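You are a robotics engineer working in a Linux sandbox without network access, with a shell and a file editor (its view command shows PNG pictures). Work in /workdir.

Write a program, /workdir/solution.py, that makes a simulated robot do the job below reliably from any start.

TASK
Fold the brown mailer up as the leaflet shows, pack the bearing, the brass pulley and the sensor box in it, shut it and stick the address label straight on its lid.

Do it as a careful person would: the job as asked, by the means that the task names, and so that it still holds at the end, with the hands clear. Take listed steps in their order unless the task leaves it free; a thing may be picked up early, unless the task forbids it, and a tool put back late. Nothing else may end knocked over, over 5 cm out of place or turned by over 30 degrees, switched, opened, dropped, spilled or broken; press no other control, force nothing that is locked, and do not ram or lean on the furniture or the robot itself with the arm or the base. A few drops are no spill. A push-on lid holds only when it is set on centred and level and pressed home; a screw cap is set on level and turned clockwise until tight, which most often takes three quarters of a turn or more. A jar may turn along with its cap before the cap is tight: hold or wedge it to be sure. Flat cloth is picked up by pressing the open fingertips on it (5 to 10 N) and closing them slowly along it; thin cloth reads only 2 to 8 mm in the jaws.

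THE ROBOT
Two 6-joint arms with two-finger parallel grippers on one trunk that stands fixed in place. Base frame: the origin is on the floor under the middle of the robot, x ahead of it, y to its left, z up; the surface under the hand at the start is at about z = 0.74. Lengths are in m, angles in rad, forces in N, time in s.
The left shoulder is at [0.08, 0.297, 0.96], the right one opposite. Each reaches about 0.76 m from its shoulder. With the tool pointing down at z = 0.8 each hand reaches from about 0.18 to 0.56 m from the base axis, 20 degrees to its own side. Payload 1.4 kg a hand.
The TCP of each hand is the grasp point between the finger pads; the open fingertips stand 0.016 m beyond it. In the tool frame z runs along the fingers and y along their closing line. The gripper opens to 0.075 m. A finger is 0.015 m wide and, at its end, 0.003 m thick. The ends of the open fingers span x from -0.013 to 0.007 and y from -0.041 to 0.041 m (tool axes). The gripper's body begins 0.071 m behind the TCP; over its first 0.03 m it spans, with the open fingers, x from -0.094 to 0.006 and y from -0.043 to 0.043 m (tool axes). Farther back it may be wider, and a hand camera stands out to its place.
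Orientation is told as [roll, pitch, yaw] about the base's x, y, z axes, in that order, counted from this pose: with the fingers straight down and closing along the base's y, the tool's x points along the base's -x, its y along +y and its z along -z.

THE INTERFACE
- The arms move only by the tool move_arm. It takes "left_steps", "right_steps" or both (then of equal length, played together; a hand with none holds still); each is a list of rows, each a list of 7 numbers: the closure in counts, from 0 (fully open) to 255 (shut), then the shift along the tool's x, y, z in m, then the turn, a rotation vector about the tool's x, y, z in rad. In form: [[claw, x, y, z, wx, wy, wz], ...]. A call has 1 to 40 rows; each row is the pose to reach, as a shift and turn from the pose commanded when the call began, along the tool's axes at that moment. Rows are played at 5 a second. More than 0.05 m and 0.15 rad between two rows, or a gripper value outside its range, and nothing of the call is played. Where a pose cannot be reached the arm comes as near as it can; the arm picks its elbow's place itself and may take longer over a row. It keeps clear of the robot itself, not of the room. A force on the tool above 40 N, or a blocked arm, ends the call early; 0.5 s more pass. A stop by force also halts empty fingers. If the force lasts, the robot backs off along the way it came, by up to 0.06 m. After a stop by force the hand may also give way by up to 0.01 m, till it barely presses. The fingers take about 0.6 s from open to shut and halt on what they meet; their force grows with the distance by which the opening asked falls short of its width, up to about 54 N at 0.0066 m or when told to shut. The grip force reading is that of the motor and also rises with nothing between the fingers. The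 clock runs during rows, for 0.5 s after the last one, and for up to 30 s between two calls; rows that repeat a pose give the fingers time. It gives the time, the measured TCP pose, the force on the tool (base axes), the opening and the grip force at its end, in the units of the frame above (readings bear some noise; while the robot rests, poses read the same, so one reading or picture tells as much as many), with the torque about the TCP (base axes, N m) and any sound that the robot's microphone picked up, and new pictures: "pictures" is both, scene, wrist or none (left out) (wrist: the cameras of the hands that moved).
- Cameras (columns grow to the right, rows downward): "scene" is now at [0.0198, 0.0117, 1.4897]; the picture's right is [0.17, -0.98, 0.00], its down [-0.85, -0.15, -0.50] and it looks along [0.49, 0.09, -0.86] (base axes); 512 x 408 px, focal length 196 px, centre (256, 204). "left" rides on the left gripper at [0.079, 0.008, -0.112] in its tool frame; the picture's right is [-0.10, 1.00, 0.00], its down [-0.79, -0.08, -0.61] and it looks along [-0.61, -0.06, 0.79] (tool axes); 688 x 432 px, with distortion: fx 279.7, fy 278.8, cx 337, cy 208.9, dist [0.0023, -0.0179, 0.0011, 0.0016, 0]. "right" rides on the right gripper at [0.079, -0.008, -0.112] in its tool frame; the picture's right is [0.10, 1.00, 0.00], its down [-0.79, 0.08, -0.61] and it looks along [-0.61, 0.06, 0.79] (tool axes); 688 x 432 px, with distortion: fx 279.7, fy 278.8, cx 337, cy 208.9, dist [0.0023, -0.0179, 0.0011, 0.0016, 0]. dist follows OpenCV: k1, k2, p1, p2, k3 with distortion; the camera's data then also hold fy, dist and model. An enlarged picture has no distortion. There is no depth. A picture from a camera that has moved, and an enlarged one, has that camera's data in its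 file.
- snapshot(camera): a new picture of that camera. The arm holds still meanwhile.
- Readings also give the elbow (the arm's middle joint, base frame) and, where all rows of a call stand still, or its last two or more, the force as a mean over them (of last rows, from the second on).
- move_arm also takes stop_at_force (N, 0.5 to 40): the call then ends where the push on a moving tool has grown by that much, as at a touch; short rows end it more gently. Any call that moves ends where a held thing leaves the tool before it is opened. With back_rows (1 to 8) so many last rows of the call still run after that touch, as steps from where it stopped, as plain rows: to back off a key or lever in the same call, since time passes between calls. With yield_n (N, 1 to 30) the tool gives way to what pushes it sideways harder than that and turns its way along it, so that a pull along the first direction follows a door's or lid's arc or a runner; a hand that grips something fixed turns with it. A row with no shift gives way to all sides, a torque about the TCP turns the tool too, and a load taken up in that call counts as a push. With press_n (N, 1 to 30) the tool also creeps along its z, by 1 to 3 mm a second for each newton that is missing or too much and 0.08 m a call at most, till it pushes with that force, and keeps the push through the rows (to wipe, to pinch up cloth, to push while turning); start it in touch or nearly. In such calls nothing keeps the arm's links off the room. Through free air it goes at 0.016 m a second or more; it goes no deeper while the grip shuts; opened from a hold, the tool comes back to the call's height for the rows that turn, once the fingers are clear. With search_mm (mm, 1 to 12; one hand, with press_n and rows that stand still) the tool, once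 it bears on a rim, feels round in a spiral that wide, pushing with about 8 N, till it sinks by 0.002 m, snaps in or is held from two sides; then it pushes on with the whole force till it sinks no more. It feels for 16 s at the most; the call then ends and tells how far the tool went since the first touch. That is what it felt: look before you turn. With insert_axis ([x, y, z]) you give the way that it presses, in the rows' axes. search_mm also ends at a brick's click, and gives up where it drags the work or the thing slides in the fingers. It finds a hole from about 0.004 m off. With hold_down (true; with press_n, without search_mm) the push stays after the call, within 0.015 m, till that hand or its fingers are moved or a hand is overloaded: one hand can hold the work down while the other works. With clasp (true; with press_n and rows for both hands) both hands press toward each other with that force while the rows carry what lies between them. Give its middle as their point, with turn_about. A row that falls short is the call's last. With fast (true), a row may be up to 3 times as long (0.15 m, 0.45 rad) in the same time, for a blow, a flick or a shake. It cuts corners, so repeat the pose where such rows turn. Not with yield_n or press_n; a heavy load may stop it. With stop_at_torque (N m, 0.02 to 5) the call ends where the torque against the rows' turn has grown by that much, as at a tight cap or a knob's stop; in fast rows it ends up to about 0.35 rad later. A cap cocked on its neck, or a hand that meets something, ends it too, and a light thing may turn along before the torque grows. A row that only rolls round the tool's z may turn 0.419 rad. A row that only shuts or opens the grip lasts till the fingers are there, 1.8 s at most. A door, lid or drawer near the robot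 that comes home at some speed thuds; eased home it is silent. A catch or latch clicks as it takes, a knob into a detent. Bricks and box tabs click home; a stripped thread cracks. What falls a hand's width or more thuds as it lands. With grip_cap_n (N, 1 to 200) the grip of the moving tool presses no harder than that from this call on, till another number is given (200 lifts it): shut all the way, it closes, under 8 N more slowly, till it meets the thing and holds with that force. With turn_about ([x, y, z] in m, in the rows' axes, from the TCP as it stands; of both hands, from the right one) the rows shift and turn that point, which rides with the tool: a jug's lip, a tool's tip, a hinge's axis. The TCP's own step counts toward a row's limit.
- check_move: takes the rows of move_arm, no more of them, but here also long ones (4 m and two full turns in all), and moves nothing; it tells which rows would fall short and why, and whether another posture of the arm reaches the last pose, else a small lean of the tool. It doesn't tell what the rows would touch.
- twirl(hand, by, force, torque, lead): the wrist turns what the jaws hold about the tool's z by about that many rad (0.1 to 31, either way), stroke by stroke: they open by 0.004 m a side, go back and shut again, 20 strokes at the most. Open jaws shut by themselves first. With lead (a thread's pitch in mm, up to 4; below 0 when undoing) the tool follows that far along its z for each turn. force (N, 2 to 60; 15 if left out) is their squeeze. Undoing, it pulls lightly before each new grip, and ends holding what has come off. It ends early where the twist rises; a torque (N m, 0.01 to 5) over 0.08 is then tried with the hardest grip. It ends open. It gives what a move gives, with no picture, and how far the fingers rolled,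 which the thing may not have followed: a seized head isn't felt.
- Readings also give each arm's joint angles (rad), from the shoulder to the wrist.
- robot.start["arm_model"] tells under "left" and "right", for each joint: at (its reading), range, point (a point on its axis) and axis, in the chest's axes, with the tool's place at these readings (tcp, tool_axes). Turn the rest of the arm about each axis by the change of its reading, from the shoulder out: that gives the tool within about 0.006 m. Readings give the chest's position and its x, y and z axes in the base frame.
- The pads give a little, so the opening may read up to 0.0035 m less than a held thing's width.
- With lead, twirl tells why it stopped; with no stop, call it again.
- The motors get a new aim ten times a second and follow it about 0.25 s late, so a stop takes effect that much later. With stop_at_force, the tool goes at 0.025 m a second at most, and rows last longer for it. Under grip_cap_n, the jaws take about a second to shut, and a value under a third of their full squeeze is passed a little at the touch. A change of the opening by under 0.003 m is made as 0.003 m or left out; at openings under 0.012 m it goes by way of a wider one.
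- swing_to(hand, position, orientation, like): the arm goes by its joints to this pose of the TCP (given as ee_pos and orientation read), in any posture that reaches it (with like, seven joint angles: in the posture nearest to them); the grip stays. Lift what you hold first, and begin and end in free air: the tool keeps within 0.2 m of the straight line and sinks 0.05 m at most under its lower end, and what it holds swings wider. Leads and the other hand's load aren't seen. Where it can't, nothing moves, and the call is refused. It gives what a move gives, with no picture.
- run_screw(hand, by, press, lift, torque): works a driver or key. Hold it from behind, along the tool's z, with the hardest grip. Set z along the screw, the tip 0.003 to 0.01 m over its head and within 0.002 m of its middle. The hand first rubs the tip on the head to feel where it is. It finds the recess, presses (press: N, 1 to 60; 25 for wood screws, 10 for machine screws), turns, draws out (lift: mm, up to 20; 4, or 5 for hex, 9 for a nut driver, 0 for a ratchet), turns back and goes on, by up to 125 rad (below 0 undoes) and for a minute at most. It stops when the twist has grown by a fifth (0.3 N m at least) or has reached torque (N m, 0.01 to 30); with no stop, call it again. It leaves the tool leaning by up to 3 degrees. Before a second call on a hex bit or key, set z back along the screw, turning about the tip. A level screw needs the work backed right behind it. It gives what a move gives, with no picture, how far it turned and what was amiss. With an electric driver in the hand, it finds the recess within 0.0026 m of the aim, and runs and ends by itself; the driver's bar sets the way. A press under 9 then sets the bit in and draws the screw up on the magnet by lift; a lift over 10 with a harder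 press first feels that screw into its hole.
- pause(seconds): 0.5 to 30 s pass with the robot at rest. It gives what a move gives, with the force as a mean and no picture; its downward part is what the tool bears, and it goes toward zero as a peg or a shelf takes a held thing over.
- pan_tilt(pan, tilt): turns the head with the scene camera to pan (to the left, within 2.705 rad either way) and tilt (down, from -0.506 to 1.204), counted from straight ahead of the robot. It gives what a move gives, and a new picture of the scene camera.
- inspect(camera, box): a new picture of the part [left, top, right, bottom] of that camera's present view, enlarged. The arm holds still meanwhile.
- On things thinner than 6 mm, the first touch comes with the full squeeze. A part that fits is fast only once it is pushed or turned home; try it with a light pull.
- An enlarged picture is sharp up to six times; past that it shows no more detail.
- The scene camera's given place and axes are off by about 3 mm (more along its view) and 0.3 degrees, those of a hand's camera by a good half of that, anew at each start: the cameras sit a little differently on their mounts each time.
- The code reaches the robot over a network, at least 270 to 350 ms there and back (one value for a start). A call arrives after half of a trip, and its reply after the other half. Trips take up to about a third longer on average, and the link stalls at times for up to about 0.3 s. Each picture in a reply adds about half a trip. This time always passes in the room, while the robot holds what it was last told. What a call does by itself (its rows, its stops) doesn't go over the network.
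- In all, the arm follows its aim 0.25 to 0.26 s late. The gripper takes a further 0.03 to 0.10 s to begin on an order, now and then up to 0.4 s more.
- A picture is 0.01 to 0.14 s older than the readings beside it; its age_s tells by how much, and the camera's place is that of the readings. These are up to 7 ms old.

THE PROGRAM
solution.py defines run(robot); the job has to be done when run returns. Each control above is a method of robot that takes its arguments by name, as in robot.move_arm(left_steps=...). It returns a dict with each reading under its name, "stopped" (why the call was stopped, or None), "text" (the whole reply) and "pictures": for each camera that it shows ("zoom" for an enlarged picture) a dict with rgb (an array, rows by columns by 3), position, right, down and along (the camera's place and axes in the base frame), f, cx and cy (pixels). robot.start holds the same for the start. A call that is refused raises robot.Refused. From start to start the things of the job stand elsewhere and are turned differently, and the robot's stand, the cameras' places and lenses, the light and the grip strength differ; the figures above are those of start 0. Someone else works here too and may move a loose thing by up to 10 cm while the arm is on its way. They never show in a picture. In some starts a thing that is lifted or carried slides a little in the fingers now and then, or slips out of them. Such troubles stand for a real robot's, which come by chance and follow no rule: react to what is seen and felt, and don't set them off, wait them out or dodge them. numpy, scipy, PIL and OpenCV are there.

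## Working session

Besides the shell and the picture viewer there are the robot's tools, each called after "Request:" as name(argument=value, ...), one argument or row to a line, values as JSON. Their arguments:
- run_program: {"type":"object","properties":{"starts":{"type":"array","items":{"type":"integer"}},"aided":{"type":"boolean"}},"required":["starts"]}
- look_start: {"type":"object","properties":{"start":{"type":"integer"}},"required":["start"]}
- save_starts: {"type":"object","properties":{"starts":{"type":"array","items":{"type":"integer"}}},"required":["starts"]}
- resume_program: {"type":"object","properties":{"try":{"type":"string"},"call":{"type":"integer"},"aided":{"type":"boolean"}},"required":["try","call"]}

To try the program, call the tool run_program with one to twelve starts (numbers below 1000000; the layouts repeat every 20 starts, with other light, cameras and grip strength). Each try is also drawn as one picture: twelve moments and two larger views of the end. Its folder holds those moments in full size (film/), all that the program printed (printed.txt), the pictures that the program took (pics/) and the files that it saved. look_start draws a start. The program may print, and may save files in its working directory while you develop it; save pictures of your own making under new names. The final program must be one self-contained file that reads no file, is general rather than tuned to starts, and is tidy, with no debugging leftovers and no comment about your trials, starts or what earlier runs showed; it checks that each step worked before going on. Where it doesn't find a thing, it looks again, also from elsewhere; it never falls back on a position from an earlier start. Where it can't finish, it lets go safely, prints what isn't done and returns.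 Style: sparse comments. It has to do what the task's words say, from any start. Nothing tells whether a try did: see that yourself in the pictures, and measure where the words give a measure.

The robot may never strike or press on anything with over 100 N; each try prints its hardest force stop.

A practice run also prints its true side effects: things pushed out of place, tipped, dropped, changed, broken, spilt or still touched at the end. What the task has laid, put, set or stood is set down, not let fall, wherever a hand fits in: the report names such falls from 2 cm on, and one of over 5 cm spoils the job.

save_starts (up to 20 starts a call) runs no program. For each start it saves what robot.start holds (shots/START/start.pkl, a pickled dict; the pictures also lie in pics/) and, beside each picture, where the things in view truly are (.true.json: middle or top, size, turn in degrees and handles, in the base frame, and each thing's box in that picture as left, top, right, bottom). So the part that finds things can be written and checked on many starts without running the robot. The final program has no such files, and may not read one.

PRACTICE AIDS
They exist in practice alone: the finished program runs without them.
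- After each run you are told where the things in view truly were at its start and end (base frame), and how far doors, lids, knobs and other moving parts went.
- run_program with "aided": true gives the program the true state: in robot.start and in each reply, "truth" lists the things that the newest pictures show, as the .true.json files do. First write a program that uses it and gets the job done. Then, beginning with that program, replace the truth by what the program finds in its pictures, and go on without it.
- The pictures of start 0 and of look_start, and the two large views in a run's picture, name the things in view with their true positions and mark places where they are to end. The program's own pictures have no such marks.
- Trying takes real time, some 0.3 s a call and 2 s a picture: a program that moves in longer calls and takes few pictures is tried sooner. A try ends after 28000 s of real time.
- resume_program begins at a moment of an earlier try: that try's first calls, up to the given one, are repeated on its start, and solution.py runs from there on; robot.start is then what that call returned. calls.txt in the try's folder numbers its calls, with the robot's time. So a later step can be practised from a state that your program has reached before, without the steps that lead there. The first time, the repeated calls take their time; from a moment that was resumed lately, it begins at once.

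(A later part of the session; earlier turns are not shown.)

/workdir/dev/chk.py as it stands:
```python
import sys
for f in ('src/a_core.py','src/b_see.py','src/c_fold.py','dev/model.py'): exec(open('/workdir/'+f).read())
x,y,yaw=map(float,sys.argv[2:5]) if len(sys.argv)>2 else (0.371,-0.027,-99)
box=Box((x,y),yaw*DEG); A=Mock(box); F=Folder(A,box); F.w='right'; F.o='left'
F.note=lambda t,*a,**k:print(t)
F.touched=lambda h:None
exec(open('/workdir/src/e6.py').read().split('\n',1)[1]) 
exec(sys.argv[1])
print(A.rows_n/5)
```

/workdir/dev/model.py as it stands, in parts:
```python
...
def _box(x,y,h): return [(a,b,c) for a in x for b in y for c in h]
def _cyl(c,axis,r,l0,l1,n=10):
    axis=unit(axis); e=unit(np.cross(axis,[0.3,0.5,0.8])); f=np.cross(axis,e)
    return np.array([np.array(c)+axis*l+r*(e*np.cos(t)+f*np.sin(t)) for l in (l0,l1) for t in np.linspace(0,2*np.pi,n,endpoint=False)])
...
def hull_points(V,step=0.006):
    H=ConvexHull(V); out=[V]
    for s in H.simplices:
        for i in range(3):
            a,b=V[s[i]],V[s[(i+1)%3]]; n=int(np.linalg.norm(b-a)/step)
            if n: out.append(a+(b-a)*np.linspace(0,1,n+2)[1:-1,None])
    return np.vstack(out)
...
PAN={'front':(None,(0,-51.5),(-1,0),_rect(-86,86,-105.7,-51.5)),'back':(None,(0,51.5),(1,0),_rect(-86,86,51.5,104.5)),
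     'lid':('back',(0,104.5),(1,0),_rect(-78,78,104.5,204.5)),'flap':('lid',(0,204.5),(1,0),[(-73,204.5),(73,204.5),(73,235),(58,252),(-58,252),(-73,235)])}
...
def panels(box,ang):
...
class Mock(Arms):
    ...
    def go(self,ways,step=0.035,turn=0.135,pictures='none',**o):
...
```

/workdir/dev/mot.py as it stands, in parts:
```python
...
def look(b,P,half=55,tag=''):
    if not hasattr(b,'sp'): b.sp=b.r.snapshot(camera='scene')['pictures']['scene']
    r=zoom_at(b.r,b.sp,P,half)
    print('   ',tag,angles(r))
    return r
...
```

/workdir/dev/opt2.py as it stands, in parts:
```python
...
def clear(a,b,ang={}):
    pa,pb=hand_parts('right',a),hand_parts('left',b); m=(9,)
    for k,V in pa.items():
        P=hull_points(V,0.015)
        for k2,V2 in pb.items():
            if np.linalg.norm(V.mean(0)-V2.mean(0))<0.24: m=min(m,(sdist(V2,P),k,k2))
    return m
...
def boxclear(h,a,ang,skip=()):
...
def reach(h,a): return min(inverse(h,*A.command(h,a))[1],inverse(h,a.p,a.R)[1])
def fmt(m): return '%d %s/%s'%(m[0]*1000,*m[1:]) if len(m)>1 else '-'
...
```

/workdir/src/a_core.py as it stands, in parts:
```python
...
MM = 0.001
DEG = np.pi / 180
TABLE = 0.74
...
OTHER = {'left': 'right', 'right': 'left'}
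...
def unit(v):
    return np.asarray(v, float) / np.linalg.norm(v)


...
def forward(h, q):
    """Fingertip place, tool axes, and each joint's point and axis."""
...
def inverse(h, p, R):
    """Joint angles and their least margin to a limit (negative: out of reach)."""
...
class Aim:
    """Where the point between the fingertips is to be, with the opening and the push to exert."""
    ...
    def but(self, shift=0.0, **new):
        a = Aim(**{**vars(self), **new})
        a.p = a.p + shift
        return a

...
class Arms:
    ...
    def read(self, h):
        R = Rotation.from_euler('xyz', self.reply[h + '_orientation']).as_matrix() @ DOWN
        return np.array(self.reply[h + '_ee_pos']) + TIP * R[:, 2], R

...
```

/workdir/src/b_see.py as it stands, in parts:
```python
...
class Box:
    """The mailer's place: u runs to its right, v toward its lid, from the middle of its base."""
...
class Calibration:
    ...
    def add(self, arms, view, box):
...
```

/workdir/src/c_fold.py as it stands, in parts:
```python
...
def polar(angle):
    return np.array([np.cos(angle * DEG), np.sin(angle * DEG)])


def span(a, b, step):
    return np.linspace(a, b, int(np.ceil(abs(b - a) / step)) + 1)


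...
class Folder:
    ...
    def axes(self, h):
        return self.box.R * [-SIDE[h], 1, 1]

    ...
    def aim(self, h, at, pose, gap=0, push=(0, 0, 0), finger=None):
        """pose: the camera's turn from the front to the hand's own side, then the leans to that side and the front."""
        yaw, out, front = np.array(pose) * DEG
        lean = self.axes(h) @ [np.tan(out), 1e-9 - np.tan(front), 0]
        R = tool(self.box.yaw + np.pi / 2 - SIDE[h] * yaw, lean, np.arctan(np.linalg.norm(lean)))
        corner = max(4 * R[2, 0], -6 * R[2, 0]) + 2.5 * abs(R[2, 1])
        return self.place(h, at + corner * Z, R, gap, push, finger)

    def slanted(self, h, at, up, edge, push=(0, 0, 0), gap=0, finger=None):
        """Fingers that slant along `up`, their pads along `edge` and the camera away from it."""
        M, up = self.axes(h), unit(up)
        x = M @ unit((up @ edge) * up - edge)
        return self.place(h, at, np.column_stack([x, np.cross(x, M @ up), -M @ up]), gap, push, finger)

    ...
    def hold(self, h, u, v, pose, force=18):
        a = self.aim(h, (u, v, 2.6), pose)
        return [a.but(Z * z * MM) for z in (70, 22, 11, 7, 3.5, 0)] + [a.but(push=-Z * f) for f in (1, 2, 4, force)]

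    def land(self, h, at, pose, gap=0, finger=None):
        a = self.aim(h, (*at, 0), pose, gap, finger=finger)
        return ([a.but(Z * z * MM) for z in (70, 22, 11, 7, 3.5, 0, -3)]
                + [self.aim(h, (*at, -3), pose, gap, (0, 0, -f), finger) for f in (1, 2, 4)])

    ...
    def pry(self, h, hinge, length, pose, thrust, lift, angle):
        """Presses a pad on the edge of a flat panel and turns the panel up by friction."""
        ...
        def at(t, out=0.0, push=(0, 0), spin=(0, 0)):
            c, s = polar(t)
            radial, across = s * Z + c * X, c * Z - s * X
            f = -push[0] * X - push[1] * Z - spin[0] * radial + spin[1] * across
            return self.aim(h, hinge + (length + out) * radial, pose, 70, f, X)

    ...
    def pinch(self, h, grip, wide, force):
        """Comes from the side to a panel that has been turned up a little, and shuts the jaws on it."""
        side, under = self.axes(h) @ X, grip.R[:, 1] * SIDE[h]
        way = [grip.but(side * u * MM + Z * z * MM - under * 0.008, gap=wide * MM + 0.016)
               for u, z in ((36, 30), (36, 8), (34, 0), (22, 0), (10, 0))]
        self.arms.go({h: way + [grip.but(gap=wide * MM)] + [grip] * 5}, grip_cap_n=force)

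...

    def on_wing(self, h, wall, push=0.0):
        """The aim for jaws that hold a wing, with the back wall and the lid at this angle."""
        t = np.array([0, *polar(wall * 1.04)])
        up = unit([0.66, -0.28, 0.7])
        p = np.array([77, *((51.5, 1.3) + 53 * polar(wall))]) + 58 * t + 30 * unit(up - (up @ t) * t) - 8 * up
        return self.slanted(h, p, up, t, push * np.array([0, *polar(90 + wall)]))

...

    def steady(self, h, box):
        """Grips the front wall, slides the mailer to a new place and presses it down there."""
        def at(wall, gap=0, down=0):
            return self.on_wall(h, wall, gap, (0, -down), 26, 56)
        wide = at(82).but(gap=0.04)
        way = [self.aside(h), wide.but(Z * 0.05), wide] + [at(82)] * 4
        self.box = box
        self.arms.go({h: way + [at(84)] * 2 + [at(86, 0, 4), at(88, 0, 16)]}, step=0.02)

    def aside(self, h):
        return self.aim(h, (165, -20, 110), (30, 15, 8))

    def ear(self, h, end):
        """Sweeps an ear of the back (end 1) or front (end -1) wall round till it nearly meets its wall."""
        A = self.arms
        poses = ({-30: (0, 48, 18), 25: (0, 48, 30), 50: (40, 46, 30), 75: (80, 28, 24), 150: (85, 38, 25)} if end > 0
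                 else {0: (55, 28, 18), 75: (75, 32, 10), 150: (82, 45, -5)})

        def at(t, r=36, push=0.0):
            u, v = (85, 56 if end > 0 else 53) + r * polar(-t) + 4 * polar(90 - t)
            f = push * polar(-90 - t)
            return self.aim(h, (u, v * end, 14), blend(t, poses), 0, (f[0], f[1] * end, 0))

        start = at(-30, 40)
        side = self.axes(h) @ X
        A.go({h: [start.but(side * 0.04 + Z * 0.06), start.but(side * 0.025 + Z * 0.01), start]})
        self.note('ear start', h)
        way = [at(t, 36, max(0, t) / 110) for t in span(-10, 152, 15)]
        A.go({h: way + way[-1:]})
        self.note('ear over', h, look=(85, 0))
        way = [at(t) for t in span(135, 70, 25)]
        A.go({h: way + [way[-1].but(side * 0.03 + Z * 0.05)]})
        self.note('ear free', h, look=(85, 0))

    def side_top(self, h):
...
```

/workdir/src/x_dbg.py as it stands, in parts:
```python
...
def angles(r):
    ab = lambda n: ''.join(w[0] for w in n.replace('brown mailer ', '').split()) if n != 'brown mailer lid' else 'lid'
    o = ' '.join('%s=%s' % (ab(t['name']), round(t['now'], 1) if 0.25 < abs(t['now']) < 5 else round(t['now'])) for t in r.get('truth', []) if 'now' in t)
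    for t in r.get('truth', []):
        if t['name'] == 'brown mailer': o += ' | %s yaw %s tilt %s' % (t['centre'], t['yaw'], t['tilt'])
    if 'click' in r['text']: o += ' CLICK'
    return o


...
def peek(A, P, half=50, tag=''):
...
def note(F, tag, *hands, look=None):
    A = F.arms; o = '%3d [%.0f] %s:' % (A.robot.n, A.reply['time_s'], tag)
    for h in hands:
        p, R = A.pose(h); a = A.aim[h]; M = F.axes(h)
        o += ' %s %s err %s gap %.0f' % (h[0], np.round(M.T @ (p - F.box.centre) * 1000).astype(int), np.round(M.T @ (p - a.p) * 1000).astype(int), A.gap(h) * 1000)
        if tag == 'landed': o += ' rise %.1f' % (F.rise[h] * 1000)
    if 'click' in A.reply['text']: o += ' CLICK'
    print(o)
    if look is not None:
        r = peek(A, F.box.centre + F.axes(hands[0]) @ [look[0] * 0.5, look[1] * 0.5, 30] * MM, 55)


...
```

View /tmp/m.png

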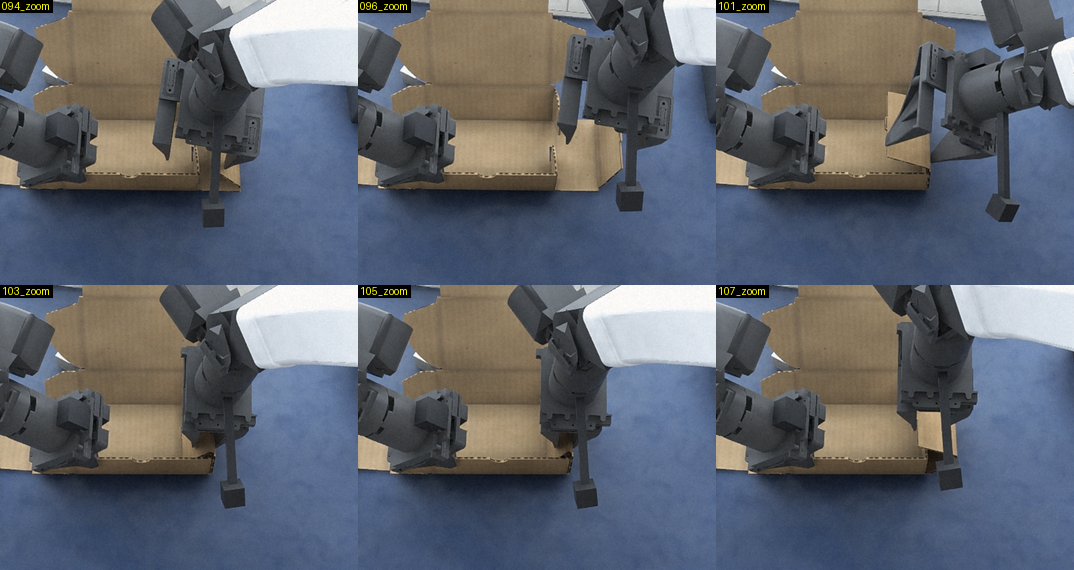

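```bash
cd /workdir && cat > /tmp/s3.py <<'E'
for x0,y0 in ((0.37,-0.03),(0.37,0.12)):
  F.box=box=Box((x0,y0),-90*DEG)
  W=F.on_wing('right',138); print('W reach',[(t,round(reach('right',F.on_wing('right',t)),2)) for t in (0,74,120,138,146,152)])
  res=[]
  for u in (35,55):
   for yaw in (30,60,90,120):
    for out in (15,28,40):
      for fr in (-25,-15,-5):
        ms=[];r=9
        for phi,lid in ((136,3),(163,-22)):
            v,z=(51.5,1.3)+44*polar(phi)+2*polar(phi-90)
            a=F.aim('left',(u,v,z),(yaw,out,fr),0,(0,0,-7)); r=min(r,reach('left',a))
            ms.append(boxclear('left',a,dict(front=80,back=phi,lid=lid),('back',)))
        if r<0.2: continue
        c=clear(W,a); res.append((min(min(ms)[0],c[0]/2),u,yaw,out,fr,[fmt(m) for m in ms],fmt(c),round(r,2)))
  res.sort(reverse=True)
  for r in res[:7]: print(r[1:])
E
time python3 dev/opt2.py 'exec(open("/tmp/s3.py").read())'
```

```text
W reach [(0, np.float64(0.8)), (74, np.float64(0.91)), (120, np.float64(0.49)), (138, np.float64(0.13)), (146, np.float64(-0.01)), (152, np.float64(-0.1))]
(55, 90, 15, -15, ['5 f0-1/lid', '6 f0-1/lid'], '23 body/f2-1', np.float64(0.48))
(35, 90, 15, -15, ['5 f0-1/lid', '6 f0-1/lid'], '20 body/f2-1', np.float64(0.39))
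(55, 90, 28, -15, ['5 f0-1/lid', '6 f0-1/lid'], '64 body/f2-1', np.float64(0.72))
(35, 90, 28, -15, ['5 f0-1/lid', '6 f0-1/lid'], '54 body/f2-1', np.float64(0.68))
(55, 90, 28, -25, ['5 f0-1/lid', '5 f0-1/lid'], '74 body/f2-1', np.float64(0.42))
(35, 90, 28, -25, ['5 f0-1/lid', '5 f0-1/lid'], '62 body/f2-1', np.float64(0.37))
(55, 90, 40, -25, ['5 f0-1/lid', '5 f0-1/lid'], '94 f2-1/f3-1', np.float64(0.65))
W reach [(0, np.float64(0.59)), (74, np.float64(1.13)), (120, np.float64(0.77)), (138, np.float64(0.53)), (146, np.float64(0.4)), (152, np.float64(0.31))]
(35, 90, 15, -25, ['5 f0-1/lid', '5 f0-1/lid'], '40 body/f2-1', np.float64(0.3))
(55, 90, 15, -25, ['5 f0-1/lid', '5 f0-1/lid'], '42 body/f2-1', np.float64(0.3))
(55, 90, 15, -15, ['5 f0-1/lid', '6 f0-1/lid'], '23 body/f2-1', np.float64(0.57))
(35, 90, 15, -15, ['5 f0-1/lid', '6 f0-1/lid'], '20 body/f2-1', np.float64(0.57))
(55, 90, 28, -15, ['5 f0-1/lid', '6 f0-1/lid'], '64 body/f2-1', np.float64(0.64))
(35, 90, 28, -15, ['5 f0-1/lid', '6 f0-1/lid'], '54 body/f2-1', np.float64(0.66))
(55, 90, 28, -25, ['5 f0-1/lid', '5 f0-1/lid'], '74 body/f2-1', np.float64(0.37))
real	0m18.668s
user	0m17.985s
sys	0m0.436s
```

```bash
cd /workdir && python3 - <<'E'
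s=open('src/c_fold.py').read()
a=s.index("    def on_wing(self"); b=s.index("    def steady(self")
s=s[:a]+'''    def on_wing(self, h, wall, push=(0, 0)):
        """The aim for jaws that hold a wing, with the back wall and the lid at this angle."""
        t = np.array([0, *polar(min(wall * 1.04, 140))])
        up = unit([0.66, -0.28, 0.7])
        p = np.array([77, *((51.5, 1.3) + 53 * polar(wall))]) + 58 * t + 30 * unit(up - (up @ t) * t) - 8 * up
        return self.slanted(h, p, up, t, (0, *push))

    def press_wall(self, h, end, wall, force=0.0, above=0.0):
        """The aim for a fingertip on the outside of the back (end 1) or front (end -1) wall, bent far over."""
        v, z = (51.5, 1.3) + 43 * polar(wall) + 1.3 * polar(wall - 90)
        return self.aim(h, (45, v * end, z + above), (90, 28, -15 * end), 0, (0, 0, -force))

    def back_wall(self, h):
        """Turns up a wing of the lid, and by it bends the back wall over."""
        A, o = self.arms, OTHER[h]
        pose = (-10, 6, 18)
        A.go({h: self.land(h, (133, 166), pose, 70, X), o: self.clear(o, 0.04) + self.hold(o, 55, 150, (35, 24, 24))})
        up, off = self.pry(h, (77, 166), 45, pose, 6.5, 3.5, 55)
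        A.go({h: up + up[-1:] + off})
        self.pinch(h, self.on_wing(h, 0), 28, 14)
        self.note('wing pinched', h, o)
        A.go({o: self.clear(o, 0.05) + self.hold(o, 40, 5, (80, 21, 3), 21)})
        way = [self.on_wing(h, t, min(3.5, t / 6) * polar(90 + t)) for t in span(6, 74, 10)]
        A.go({h: way + [self.on_wing(h, t) for t in (62, 50, 38)]})
        A.go({o: self.clear(o, 0.06) + self.hold(o, 132, -5, (-15, 32, 6), 22)})
        self.note('moved', h, o)
        way = [self.on_wing(h, t, t / 32 * polar(np.interp(t, (0, 105, 136), (90, 195, 265)))).but(-Z * 0.004 * (t < 110))
               for t in span(50, 136, 10)]
        A.go({h: way + way[-1:]})
        self.note('wall 136', h, o, look=(0, 51))
        beside = self.aim(o, (145, 15, 65), (30, 32, -8))
        A.go({o: self.clear(o, 0.02) + [beside, self.press_wall(o, 1, 135, 0, 35), self.press_wall(o, 1, 135, 0, 5)]})
        self.note('beside', h, o, look=(0, 51))
        angles = span(138, 164, 7)
        A.go({h: [self.on_wing(h, t, (0, -2)) for t in (*angles, 164)],
              o: [self.press_wall(o, 1, t, min(6, (t - 134) / 3)) for t in (*angles, 164)]})
        self.note('pressed', h, o, look=(0, 51))
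        A.go({h: [self.on_wing(h, t, (0, -2.5)) for t in (150, 136, 136, 136)],
              o: [self.press_wall(o, 1, 150, 2), self.press_wall(o, 1, 135), self.press_wall(o, 1, 135, 0, 35), beside]})
        A.go({o: [self.aside(o)]})
        way = [self.on_wing(h, t, (0, (90 - t) / 15)) for t in span(126, 90, 12)]
        free = way[-1].but(gap=0.03)
        A.go({h: way + [free, free, free.but(-free.R[:, 2] * 0.05)]}, grip_cap_n=200)
        self.note('released', h, o, look=(0, 51))

'''+s[b:]
s=s.replace("""        way = [at(t, 36, max(0, t) / 110) for t in span(-10, 152, 15)]
        A.go({h: way + way[-1:]})
""","""        way = [at(t, 36, max(0, t) / 110) for t in span(-10, 152, 15)]
        if end > 0:  #DBG
            for k in range(0, 9, 2):  #DBG
                A.go({h: way[k:k + 2]}); self.note('ear %d' % k, h, look=(120, 120))  #DBG
            way = way[10:]  #DBG
        A.go({h: way + way[-1:]})
""")
open('src/c_fold.py','w').write(s)
s=open('src/x_dbg.py').read()
s=s.replace("""r = peek(A, F.box.centre + F.axes(hands[0]) @ [look[0] * 0.5, look[1] * 0.5, 30] * MM, 55)""","""r = peek(A, F.box.centre + F.axes(hands[0]) @ [look[0] * 0.5, look[1] * 0.5, 30] * MM, 42)""")
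s=s.replace("for t in r.get('truth', []) if 'now' in t)","for t in sorted(r.get('truth', []), key=lambda t: t['name']) if 'now' in t and abs(t['now']) > 1.9)")
open('src/x_dbg.py','w').write(s)
E
python3 dev/chk.py '
A.ang=dict(front=78); A.aim["right"]=F.aside("right");A.aim["left"]=F.aside("left"); A.sent={h:A.command(h,A.aim[h]) for h in HANDS}
def note(t,*a,**k):
    print(t)
    if t=="wall 136": A.ang=dict(front=78,back=135,lid=4); A.skip=("rwing",)
    if t=="beside": A.ang=dict(front=78,back=164,lid=-22)
    if t=="pressed": A.ang=dict(front=78,back=135,lid=4)
F.note=note
F.back_wall("right")' 0.364 -0.021 -101
```

```text
  22 rows: hands 36 body/f2+1@16
  15 rows: hands 27 body/f2+1@14
edge
  11 rows: hands 19 body/f2+1@6
  15 rows: hands 58 body/f3+1@0
wing pinched
  25 rows: hands 93 f2-1/cam@18 | l box 18 body/front@18
  16 rows: hands 55 j5/body@10
  33 rows: hands 79 f2+1/f3+1@0 | l box 18 body/front@0
moved
  21 rows: r reach 18 
wall 136
  21 rows: hands 86 body/f3-1@20 | l box 2 f0-1/back@20 | l reach 43 
beside
   6 rows: hands 86 body/f3-1@4 | l box 1 f0-1/back@4 | r box 16 f0+1/rfe@4 | r reach 13  | r x 185 
pressed
  11 rows: hands 86 body/f3-1@0 | l box -1 f0-1/back@0 | l reach 43  | r box 13 f0+1/lid@0 | r reach 16  | r x 199 
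   3 rows: 
  15 rows: r box 22 f0-1/lid@0 | r reach 23 
released
54.5
```

```bash
cd /workdir && ./mk e5
```

```text
smoke ok: == after side1 call 110 real 6
```

Request:
resume_program(
  try="041_start1",
  call=26,
  aided=true,
)

```text
start 1: the program ran to its end; ended at 217 s after 65 calls; force stops 0; side effects: none; picture: runs/045_start1/film.png
truly, at the start (base frame, m): brown mailer middle [0.371, -0.027, 0.741], turned -99.0 degrees; bearing middle [0.399, 0.262, 0.749], turned -117.0 degrees; brown mailer inside top [0.375, -0.028, 0.743], turned -99.0 degrees; brass pulley middle [0.486, 0.278, 0.753], turned -111.0 degrees; sensor box middle [0.547, 0.114, 0.753], turned 149.0 degrees; address label middle [0.46, -0.329, 0.815], turned -91.0 degrees; brown mailer right front ear middle [0.278, -0.121, 0.741], turned to -0.0 degrees (shut 90.0, open 0.0); brown mailer right outer wall middle [0.353, -0.141, 0.741], turned to -0.0 degrees (shut 90.0, open 0.0); brown mailer right wall top middle [0.348, -0.17, 0.741], turned to -0.0 degrees (shut 90.0, open 0.0); brown mailer front wall middle [0.294, -0.015, 0.741], turned to 0.0 degrees (shut 90.0, open 0.0); brown mailer right inner wall middle [0.343, -0.199, 0.741], turned to -0.0 degrees (shut 90.0, open 0.0); brown mailer right back ear middle [0.43, -0.145, 0.741], turned to 0.0 degrees (shut 90.0, open 0.0); brown mailer left front ear middle [0.313, 0.091, 0.741], turned to -0.0 degrees (shut 90.0, open 0.0); brown mailer back wall middle [0.448, -0.04, 0.741], turned to -0.0 degrees (shut 90.0, open 0.0); brown mailer left inner wall middle [0.399, 0.144, 0.741], turned to -0.0 degrees (shut 90.0, open 0.0); brown mailer left wall top middle [0.394, 0.116, 0.741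], turned to -0.0 degrees (shut 90.0, open 0.0)
truly, at the end (base frame, m): brown mailer middle [0.409, 0.044, 0.783], turned -87.0 degrees; bearing middle [0.396, 0.276, 0.749], turned -112.0 degrees; brown mailer inside top [0.413, 0.044, 0.781], turned -87.0 degrees; brass pulley middle [0.486, 0.278, 0.753], turned -111.0 degrees; sensor box middle [0.568, 0.111, 0.753], turned 154.0 degrees; address label middle [0.46, -0.329, 0.815], turned -91.0 degrees; label feeder middle [0.504, -0.33, 0.777], turned -91.0 degrees; brown mailer left inner wall middle [0.401, 0.217, 0.784], turned to 0.2 degrees (shut 90.0, open 0.0)
truly, parts that move: brown mailer right front ear turns from 90 (shut) to 0 (open) degrees: -0 at the start, -0 to 154 on the way, 81.8 at the end; brown mailer right outer wall turns from 90 (shut) to 0 (open) degrees: -0 at the start, -7.8 to 7.2 on the way, 0 at the end; brown mailer right wall top turns from 90 (shut) to 0 (open) degrees: -0 at the start, -0 to 80.1 on the way, 14.8 at the end; brown mailer front wall turns from 90 (shut) to 0 (open) degrees: 0 at the start, 0 to 88.5 on the way, 88.2 at the end; brown mailer right inner wall turns from 90 (shut) to 0 (open) degrees: -0 at the start, -0.9 to 15.4 on the way, 5.7 at the end; brown mailer right back ear turns from 90 (shut) to 0 (open) degrees: 0 at the start, -16.2 to 33 on the way, 14.2 at the end; brown mailer left front ear turns from 90 (shut) to 0 (open) degrees: -0 at the start, -1.2 to -0 on the way, -0.5 at the end; brown mailer back wall turns from 90 (shut) to 0 (open) degrees: -0 at the start, -0 to 144.5 on the way, 79.9 at the end
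```

```bash
cd /workdir && ./lg 045; ./wz 045 s 6 0.42 "1:"
```

```text
## 045_start1
resumed front mismatch 0.0005 61.3 61.3
 relook rfe=3.7 | [0.364, -0.021, 0.742] yaw -101.0 tilt 0
 31 [74] edge: r [ 87 169 10] err [ 0 -2 0] gap 71 l [ 59 145 3] err [ 4 -5 -3] gap 0
 33 [84] wing pinched: r [ 96 166 12] err [ 4 2 -2] gap 3 l [ 59 145 3] err [ 4 -5 -3] gap 0
 36 [102] moved: r [ 94 125 81] err [ 2 -1 2] gap 3 l [135 -6 1] err [ 3 -1 -3] gap 0
 37 [107] wall 136: r [ 91 -16 84] err [-7 4 7] gap 3 l [134 -6 1] err [ 2 -1 -3] gap 0
 rfe=3.7 rlw=-26 | [0.365, -0.014, 0.741] yaw -102.0 tilt 0
 39 [112] beside: r [ 93 -18 82] err [-6 1 5] gap 3 l [45 23 43] err [0 1 2] gap 0
 bw=137 lbe=-3.9 lid=5 rbe=-3.9 rfe=3.7 rlw=-26 | [0.364, -0.015, 0.741] yaw -102.0 tilt 0
 41 [115] pressed: r [ 91 -24 72] err [-7 9 17] gap 3 l [46 21 29] err [ 1 10 11] gap 0
 bw=144 lbe=-16 rbe=-16 rfe=3.8 rlw=-24 | [0.364, -0.015, 0.741] yaw -101.0 tilt 0
 45 [125] released: r [130 28 137] err [-3 2 0] gap 30 l [163 -19 110] err [-2 1 -2] gap 0
 rbe=-6 rfe=3.8 | [0.395, -0.005, 0.741] yaw -120.0 tilt 0
== after back call 47 real 153
 relook rbe=-6 rfe=3.8 | [0.395, -0.005, 0.741] yaw -120.0 tilt 0
[0.405 0.03 0.74 ]
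 relook bw=80 fw=87 lbe=-6 rfe=3.8 | [0.406, 0.027, 0.742] yaw -90.0 tilt 0
 52 [141] ear start: r [118 80 17] err [1 0 4] gap 0
 53 [142] ear 0: r [122 62 15] err [1 5 1] gap 0
 fw=87 rbe=15 rfe=3.8 | [0.406, 0.027, 0.742] yaw -90.0 tilt 0
 55 [144] ear 2: r [117 44 16] err [0 5 1] gap 0
 fw=87 rbe=33 rfe=3.8 | [0.406, 0.027, 0.742] yaw -90.0 tilt 0
 57 [148] ear 4: r [118 39 17] err [14 14 3] gap 0
 fw=88 rbe=33 rfe=3.9 rlw=39 row=-3.1 rwt=2.2 | [0.407, 0.028, 0.743] yaw -89.0 tilt 1
 59 [150] ear 6: r [123 52 28] err [36 32 14] gap 0
 fw=88 low=2.5 rbe=32 rfe=3.9 rlw=40 row=-8 rwt=4.3 | [0.411, 0.032, 0.744] yaw -87.0 tilt 2
 61 [152] ear 8: r [115 58 27] err [46 34 12] gap 0
 fw=88 low=2.4 rbe=12 rfe=3.9 rlw=41 row=-2.8 | [0.413, 0.038, 0.743] yaw -86.0 tilt 1
 63 [154] ear over: r [104 70 25] err [49 35 10] gap 0
 fw=88 rbe=12 rfe=3.9 rlw=42 row=-2.7 | [0.418, 0.046, 0.742] yaw -83.0 tilt 1
 65 [157] ear free: r [130 25 63] err [-1 1 -1] gap 0
 fw=88 rbe=12 rfe=3.9 rlw=12 | [0.41, 0.041, 0.742] yaw -89.0 tilt 0
 67 [160] ear start: r [117 -77 15] err [0 0 2] gap 0
 68 [163] ear over: r [ 58 -33 14] err [ 3 0 -1] gap 0
 fw=88 lbe=-6 rbe=12 rfe=154 | [0.41, 0.04, 0.742] yaw -89.0 tilt 0
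 70 [166] ear free: r [131 -20 63] err [ 0 0 -1] gap 0
 fw=88 rbe=12 rfe=82 rlw=12 | [0.41, 0.04, 0.742] yaw -89.0 tilt 0
== after ears1 call 72 real 266
 74 [177] edge: r [152 -26 13] err [-14 -1 1] gap 71 l [ 73 -55 25] err [14 -2 -4] gap 2
 75 [180] top bent: r [ 88 -33 33] err [18 -8 -5] gap 71
 fw=88 rbe=14 rfe=82 riw=15 row=7 rwt=80 | [0.41, 0.04, 0.742] yaw -88.0 tilt 0
 77 [182] top free: r [130 -24 90] err [0 1 0] gap 70
 fw=88 lbe=-6 rfe=82 riw=6 rwt=40 | [0.41, 0.04, 0.742] yaw -88.0 tilt 0
== after top1 call 79 real 303
 81 [193] side up: r [139 -12 23] err [ 78 10 -42] gap 75
 fw=88 lbe=-6 rbe=14 rfe=82 rwt=4.7 | [0.412, 0.048, 0.742] yaw -87.0 tilt 0
 83 [196] side down: r [153 -14 15] err [75 6 2] gap 25
 fw=88 lbe=-6 rbe=14 rfe=82 riw=5 rwt=13 | [0.413, 0.053, 0.742] yaw -87.0 tilt 0
 85 [203] squeezed: r [ 86 -20 9] err [1 0 1] gap 0
 fw=88 lbe=-6 rbe=14 rfe=82 riw=6 rwt=15 | [0.413, 0.052, 0.742] yaw -87.0 tilt 0
 87 [206] side free: r [ 89 -19 85] err [ 4 1 -2] gap 30
 fw=88 lbe=-6 rbe=14 rfe=82 riw=6 rwt=15 | [0.413, 0.052, 0.742] yaw -87.0 tilt 0
== after side1 call 89 real 368
```

View /tmp/m.png

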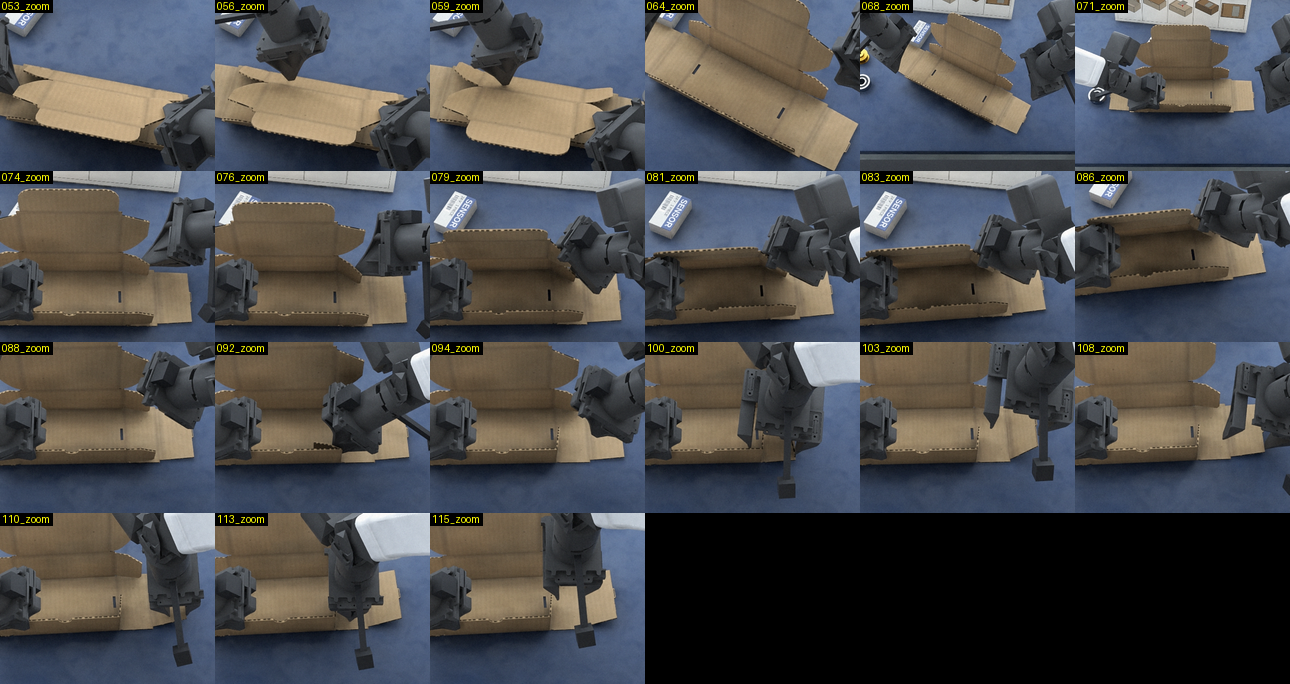

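```bash
cd /workdir && cat >> dev/model.py <<'E'
_HE={}
def _hulls(gap):
    if gap not in _HE:
        a=Aim(np.zeros(3),np.eye(3),gap); g=gap*500; parts={}
        for s in (-1,1):
            L=[((-4,6),2.5,0),((-27,6),6.5,26),((-63,8),20,60),((-94,9),25,69),((-94,9),25,76)]
            for k in range(4): parts['f%d%+d'%(k,s)]=sum([_box(x,(s*g,s*(g+t)),(hh,)) for x,t,hh in L[k:k+2]],[])
        parts['body']=_box((-94,6),(-43,43),(76,98)); parts['motor']=_cyl((-44,0,0),(0,0,1),29,98,210)
        parts['cam']=_box((68,97),(-14,14),(114,142)); parts['stalk']=_box((-20,70),(-4,4),(120,130))
        V={k:np.array(v,float)*[1,1,-1]*MM for k,v in parts.items()}
        E={k:np.unique(np.round(ConvexHull(v).equations,6),axis=0) for k,v in V.items()}
        names=list(E); idx=np.cumsum([0]+[len(E[k]) for k in names])[:-1]
        _HE[gap]=(names,idx,np.vstack([E[k] for k in names]),np.vstack([hull_points(v,0.015) for k,v in V.items() if k[:2]!='f0']))
    return _HE[gap]
def cloud(box,angs,skip=(),step=2):
    P=[];L=[]
    for ang in angs:
        for k,v in panels(box,ang).items():
            if k not in skip and v[:,2].max()>TABLE+0.003: P.append(v[::step]); L+=[k]*len(v[::step])
    return np.vstack(P),L
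def fast(h,a,cl):
    names,idx,E,pts=_hulls(round(a.gap,3)); P,L=cl
    d=np.maximum.reduceat(((P-a.p)@a.R)@E[:,:3].T+E[:,3],idx,axis=1); i,j=np.unravel_index(d.argmin(),d.shape)
    m=(d[i,j],names[j],L[i])
    _,_,Q,ax=forward(h,inverse(h,a.p,a.R)[0]); t=np.clip((P-Q[4])@ax[4],-0.04,0.085); dj=np.linalg.norm(P-Q[4]-t[:,None]*ax[4],axis=1)-0.033
    m=min(m,(dj.min(),'j5',L[dj.argmin()]))
    W=np.vstack([a.p+pts@a.R.T,_cyl(Q[4],ax[4],0.033,-0.04,0.085)])
    return min(m,(W[:,2].min()-TABLE,'low','table')),W
E
cat > /tmp/s3.py <<'E'
F.box=box=Box((0.405,0.06),-90*DEG)
cl=cloud(box,[dict(front=87,back=w) for w in (72,80,88,95)],('rbe','back'))
def earaim(h,t,pose,r=36,z=18):
    u,v=(85,56)+r*polar(-t)+4*polar(90-t)
    return F.aim(h,(u,v,z),pose)
T=(-28,0,25,50,75,100,125,148)
G=list(itertools.product((-40,-20,0,20,40,60,80,100,120),(20,30,40,48,56,63),(0,15,28,38,46,54)))
S={}
cb=cloud(box,[dict(front=87,back=w) for w in (78,)],[k for k in PAN if k!='back'])
for t in T:
    for g in G:
        a=earaim('right',t,g)
        if min(reach('right',a),reach('left',earaim('left',t,g)))<0.2: continue
        m,W=fast('right',a,cl); low=W[W[:,2]<TABLE+0.085]
        if ((low-box.centre)@box.u).max()>0.265 or W[W[:,2]<0.87][:,0].min()<0.19: continue
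        b=fast('right',a,cb)[0]
        S[t,g]=min(m,(b[0]*2+0.004,*b[1:]))
import pickle; pickle.dump(S,open('/tmp/S.pkl','wb'))
best={g:(S[T[0],g][0],0,[g]) for g in G if (T[0],g) in S}
for t in T[1:]:
    new={}
    for g in G:
        if (t,g) not in S: continue
        c=[(min(v[0],S[t,g][0]),v[1]-np.abs(np.subtract(g,p)).sum()+S[t,g][0]*3000,v[2]+[g]) for p,v in best.items() if abs(g[0]-p[0])<=20 and abs(g[1]-p[1])<=10 and abs(g[2]-p[2])<=15]
        if c: new[g]=max(c)
    best=new
    v=max(best.values()); print(t,round(v[0]*1000),' '.join('%s %s'%(g,fmt(S[tt,g])) for tt,g in zip(T,v[2])) if t>=100 else '')
E
time python3 dev/opt2.py 'exec(open("/tmp/s3.py").read())'
```

```text
0 20 
25 20 
50 20 
75 20 
100 17 (20, 56, 15) 19 body/rwing (20, 56, 28) 21 body/rwing (0, 48, 38) 18 body/rwing (-20, 48, 46) 24 body/rwing (-20, 48, 54) 21 f2-1/rfe (-20, 56, 54) 16 f2-1/rfe
125 8 (20, 56, 15) 19 body/rwing (20, 56, 28) 21 body/rwing (0, 48, 38) 18 body/rwing (-20, 48, 46) 24 body/rwing (-20, 48, 54) 21 f2-1/rfe (-20, 56, 54) 16 f2-1/rfe (-20, 56, 54) 8 body/rwing
148 6 (20, 56, 15) 19 body/rwing (20, 56, 28) 21 body/rwing (0, 48, 38) 18 body/rwing (-20, 48, 46) 24 body/rwing (-20, 48, 54) 21 f2-1/rfe (-20, 56, 54) 16 f2-1/rfe (-20, 56, 54) 8 body/rwing (-40, 56, 54) 5 body/rwing
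real	1m3.862s
user	1m45.759s
sys	0m18.035s
```

```bash
cd /workdir && cat > /tmp/s4.py <<'E'
import pickle,heapq
S=pickle.load(open('/tmp/S.pkl','rb')); T=sorted({t for t,g in S})
for thr in (16,13,11,9,7):
    N={k for k,v in S.items() if v[0]*1000>=(thr if k[0]<125 else thr-6)}
    Q=[(0,k,[k]) for k in N if k[0]==T[0]]; heapq.heapify(Q); seen=set(); ok=None
    while Q:
        c,k,path=heapq.heappop(Q)
        if k in seen: continue
        seen.add(k)
        if k[0]==T[-1]: ok=path; break
        i=T.index(k[0])
        for n in N:
            if n not in seen and n[0] in T[i:i+2] and abs(n[1][0]-k[1][0])<=20 and abs(n[1][1]-k[1][1])<=10 and abs(n[1][2]-k[1][2])<=15:
                heapq.heappush(Q,(c+np.linalg.norm(np.subtract(n[1],k[1]))+max(0,22-S[n][0]*1000)*2,n,path+[n]))
    print(thr,ok and ' | '.join('%d %s %s'%(*k,fmt(S[k])) for k in ok))
    if ok: break
E
time python3 dev/opt2.py 'exec(open("/tmp/s4.py").read())'
```

```text
16 None
13 None
11 -28 (-20, 48, 28) 13 body/rwing | 0 (-20, 48, 38) 20 body/rwing | 25 (-20, 48, 38) 22 body/rwing | 25 (-20, 48, 46) 24 body/rwing | 50 (-20, 48, 46) 24 body/rwing | 75 (-20, 48, 46) 19 body/rwing | 100 (-20, 56, 54) 16 f2-1/rfe | 125 (-20, 56, 54) 8 body/rwing | 148 (-40, 56, 54) 5 body/rwing
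real	0m1.791s
user	0m1.688s
sys	0m0.207s
```

```bash
cd /workdir && cat > /tmp/s3.py <<'E'
F.box=box=Box((0.405,0.08),-90*DEG)
cl=cloud(box,[dict(front=87,back=80)],('rbe','back','lid','rwing','flap'))
def earaim(h,t,pose,r=36,z=18):
    u,v=(85,56)+r*polar(-t)+4*polar(90-t)
    return F.aim(h,(u,v,z),pose)
for g in itertools.product((80,95,110),(18,28),(28,36,44)):
    o=''
    for t,r in ((-18,60),(-22,42),(25,38),(90,36),(148,36)):
        a=earaim('right',t,g,r); m,W=fast('right',a,cl); L=(W-box.centre)@box.R*1000
        k=L[(L[:,2]>62)&(L[:,0]<125)&(L[:,2]<200)]; ang=np.arctan2(k[:,2],51.5-k[:,1]).max()/DEG if len(k) else 0
        low=L[L[:,2]<85]
        o+=' | %d lid%d out%d r%.1f/%.1f'%(m[0]*1000,180-ang,low[:,0].max(),reach('right',a),reach('left',earaim('left',t,g,r)))
    print(g,o)
import json,glob
for k in range(20):
    T=json.load(open(glob.glob('shots/%d/pics/*scene.true.json'%k)[0])); T=T if isinstance(T,list) else T['things']
    l=[t for t in T if t['name']=='address label']
    print(k,[(t['centre'][:2],t['yaw']) for t in l],end='; ')
E
time python3 dev/opt2.py 'exec(open("/tmp/s3.py").read())'
```

```text
(80, 18, 28)  | 38 lid70 out262 r1.2/0.9 | 38 lid73 out244 r1.2/0.9 | 33 lid88 out243 r1.1/0.8 | 11 lid98 out210 r1.1/0.7 | 15 lid92 out178 r1.1/0.8
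(80, 18, 36)  | 36 lid75 out263 r1.1/0.8 | 36 lid77 out245 r1.1/0.8 | 24 lid94 out244 r1.0/0.6 | 5 lid103 out212 r1.0/0.6 | 6 lid98 out179 r1.2/0.7
(80, 18, 44)  | 33 lid79 out263 r1.0/0.6 | 33 lid81 out244 r1.0/0.6 | 13 lid100 out243 r0.9/0.5 | 1 lid109 out211 r1.0/0.5 | -2 lid104 out179 r1.1/0.6
(80, 28, 28)  | 37 lid74 out283 r1.1/0.9 | 37 lid73 out264 r1.1/0.9 | 36 lid88 out263 r1.0/0.7 | 12 lid97 out231 r1.0/0.7 | 16 lid92 out198 r1.2/0.8
(80, 28, 36)  | 35 lid78 out281 r1.0/0.7 | 35 lid78 out263 r1.0/0.7 | 28 lid94 out262 r0.9/0.6 | 6 lid103 out230 r0.9/0.5 | 7 lid98 out197 r1.1/0.6
(80, 28, 44)  | 33 lid80 out281 r0.9/0.6 | 33 lid82 out263 r0.9/0.6 | 18 lid100 out261 r0.8/0.5 | 1 lid108 out229 r0.9/0.4 | -1 lid103 out197 r1.0/0.5
(95, 18, 28)  | 38 lid76 out174 r1.0/0.7 | 38 lid77 out155 r1.0/0.7 | 25 lid93 out154 r1.1/0.7 | 11 lid104 out122 r1.1/0.7 | 17 lid97 out90 r1.2/0.8
(95, 18, 36)  | 35 lid82 out263 r1.0/0.7 | 35 lid83 out245 r1.0/0.7 | 15 lid100 out243 r1.0/0.6 | 4 lid110 out211 r1.0/0.5 | 7 lid103 out179 r1.2/0.7
(95, 18, 44)  | 27 lid87 out264 r1.0/0.6 | 26 lid89 out245 r1.0/0.6 | 3 lid106 out244 r0.9/0.5 | 0 lid116 out212 r0.9/0.5 | -3 lid110 out180 r1.1/0.6
(95, 28, 28)  | 36 lid77 out282 r1.0/0.6 | 36 lid76 out264 r1.0/0.7 | 29 lid94 out263 r1.0/0.7 | 12 lid104 out230 r1.0/0.6 | 18 lid96 out198 r1.1/0.7
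(95, 28, 36)  | 35 lid81 out279 r1.0/0.7 | 35 lid84 out261 r1.0/0.7 | 19 lid100 out260 r0.9/0.6 | 6 lid110 out227 r0.9/0.5 | 8 lid102 out195 r1.1/0.6
(95, 28, 44)  | 32 lid85 out281 r0.9/0.6 | 30 lid88 out262 r0.9/0.6 | 7 lid106 out261 r0.8/0.5 | 0 lid115 out229 r0.8/0.4 | -3 lid109 out196 r1.0/0.5
(110, 18, 28)  | 26 lid82 out184 r0.7/0.4 | 25 lid78 out166 r0.8/0.4 | 11 lid95 out165 r0.8/0.5 | 10 lid105 out132 r0.9/0.6 | 8 lid98 out100 r0.9/0.6
(110, 18, 36)  | 16 lid88 out182 r0.7/0.4 | 14 lid84 out163 r0.8/0.5 | 1 lid101 out162 r0.8/0.5 | 2 lid111 out130 r0.9/0.5 | 0 lid104 out98 r0.9/0.6
(110, 18, 44)  | 4 lid94 out179 r0.7/0.4 | 2 lid91 out161 r0.8/0.5 | -7 lid108 out159 r0.8/0.5 | -3 lid116 out127 r0.9/0.4 | -8 lid110 out95 r0.9/0.6
(110, 28, 28)  | 30 lid84 out277 r0.7/0.4 | 28 lid84 out259 r0.8/0.4 | 16 lid97 out257 r0.8/0.4 | 11 lid104 out225 r0.9/0.6 | 10 lid97 out193 r0.9/0.6
(110, 28, 36)  | 21 lid91 out275 r0.7/0.4 | 19 lid86 out257 r0.8/0.4 | 6 lid103 out255 r0.8/0.5 | 5 lid110 out223 r0.9/0.5 | 1 lid103 out191 r0.9/0.6
(110, 28, 44)  | 10 lid97 out272 r0.7/0.4 | 7 lid93 out254 r0.8/0.5 | -3 lid109 out253 r0.8/0.4 | -2 lid116 out221 r0.8/0.4 | -8 lid109 out188 r0.9/0.5
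0 [([0.51, -0.26], -101.0)]; 1 [([0.46, -0.329], -91.0)]; 2 [([0.565, -0.356], -106.0)]; 3 [([0.527, -0.271], -124.0)]; 4 [([0.395, -0.251], -87.0)]; 5 [([0.599, -0.495], -60.0)]; 6 [([0.289, -0.435], -121.0)]; 7 [([0.501, -0.348], -125.0)]; 8 [([0.571, -0.355], -59.0)]; 9 [([0.443, -0.44], -113.0)]; 10 [([0.566, -0.249], -115.0)]; 11 [([0.537, -0.418], -69.0)]; 12 [([0.369, -0.385], -101.0)]; 13 [([0.375, -0.265], -124.0)]; 14 [([0.631, -0.308], -91.0)]; 15 [([0.444, -0.347], -67.0)]; 16 [([0.407, -0.206], -123.0)]; 17 [([0.421, -0.449], -119.0)]; 18 [([0.414, -0.437], -114.0)]; 19 [([0.53, -0.34], -106.0)]; 
real	0m2.091s
user	0m2.001s
sys	0m0.240s
```

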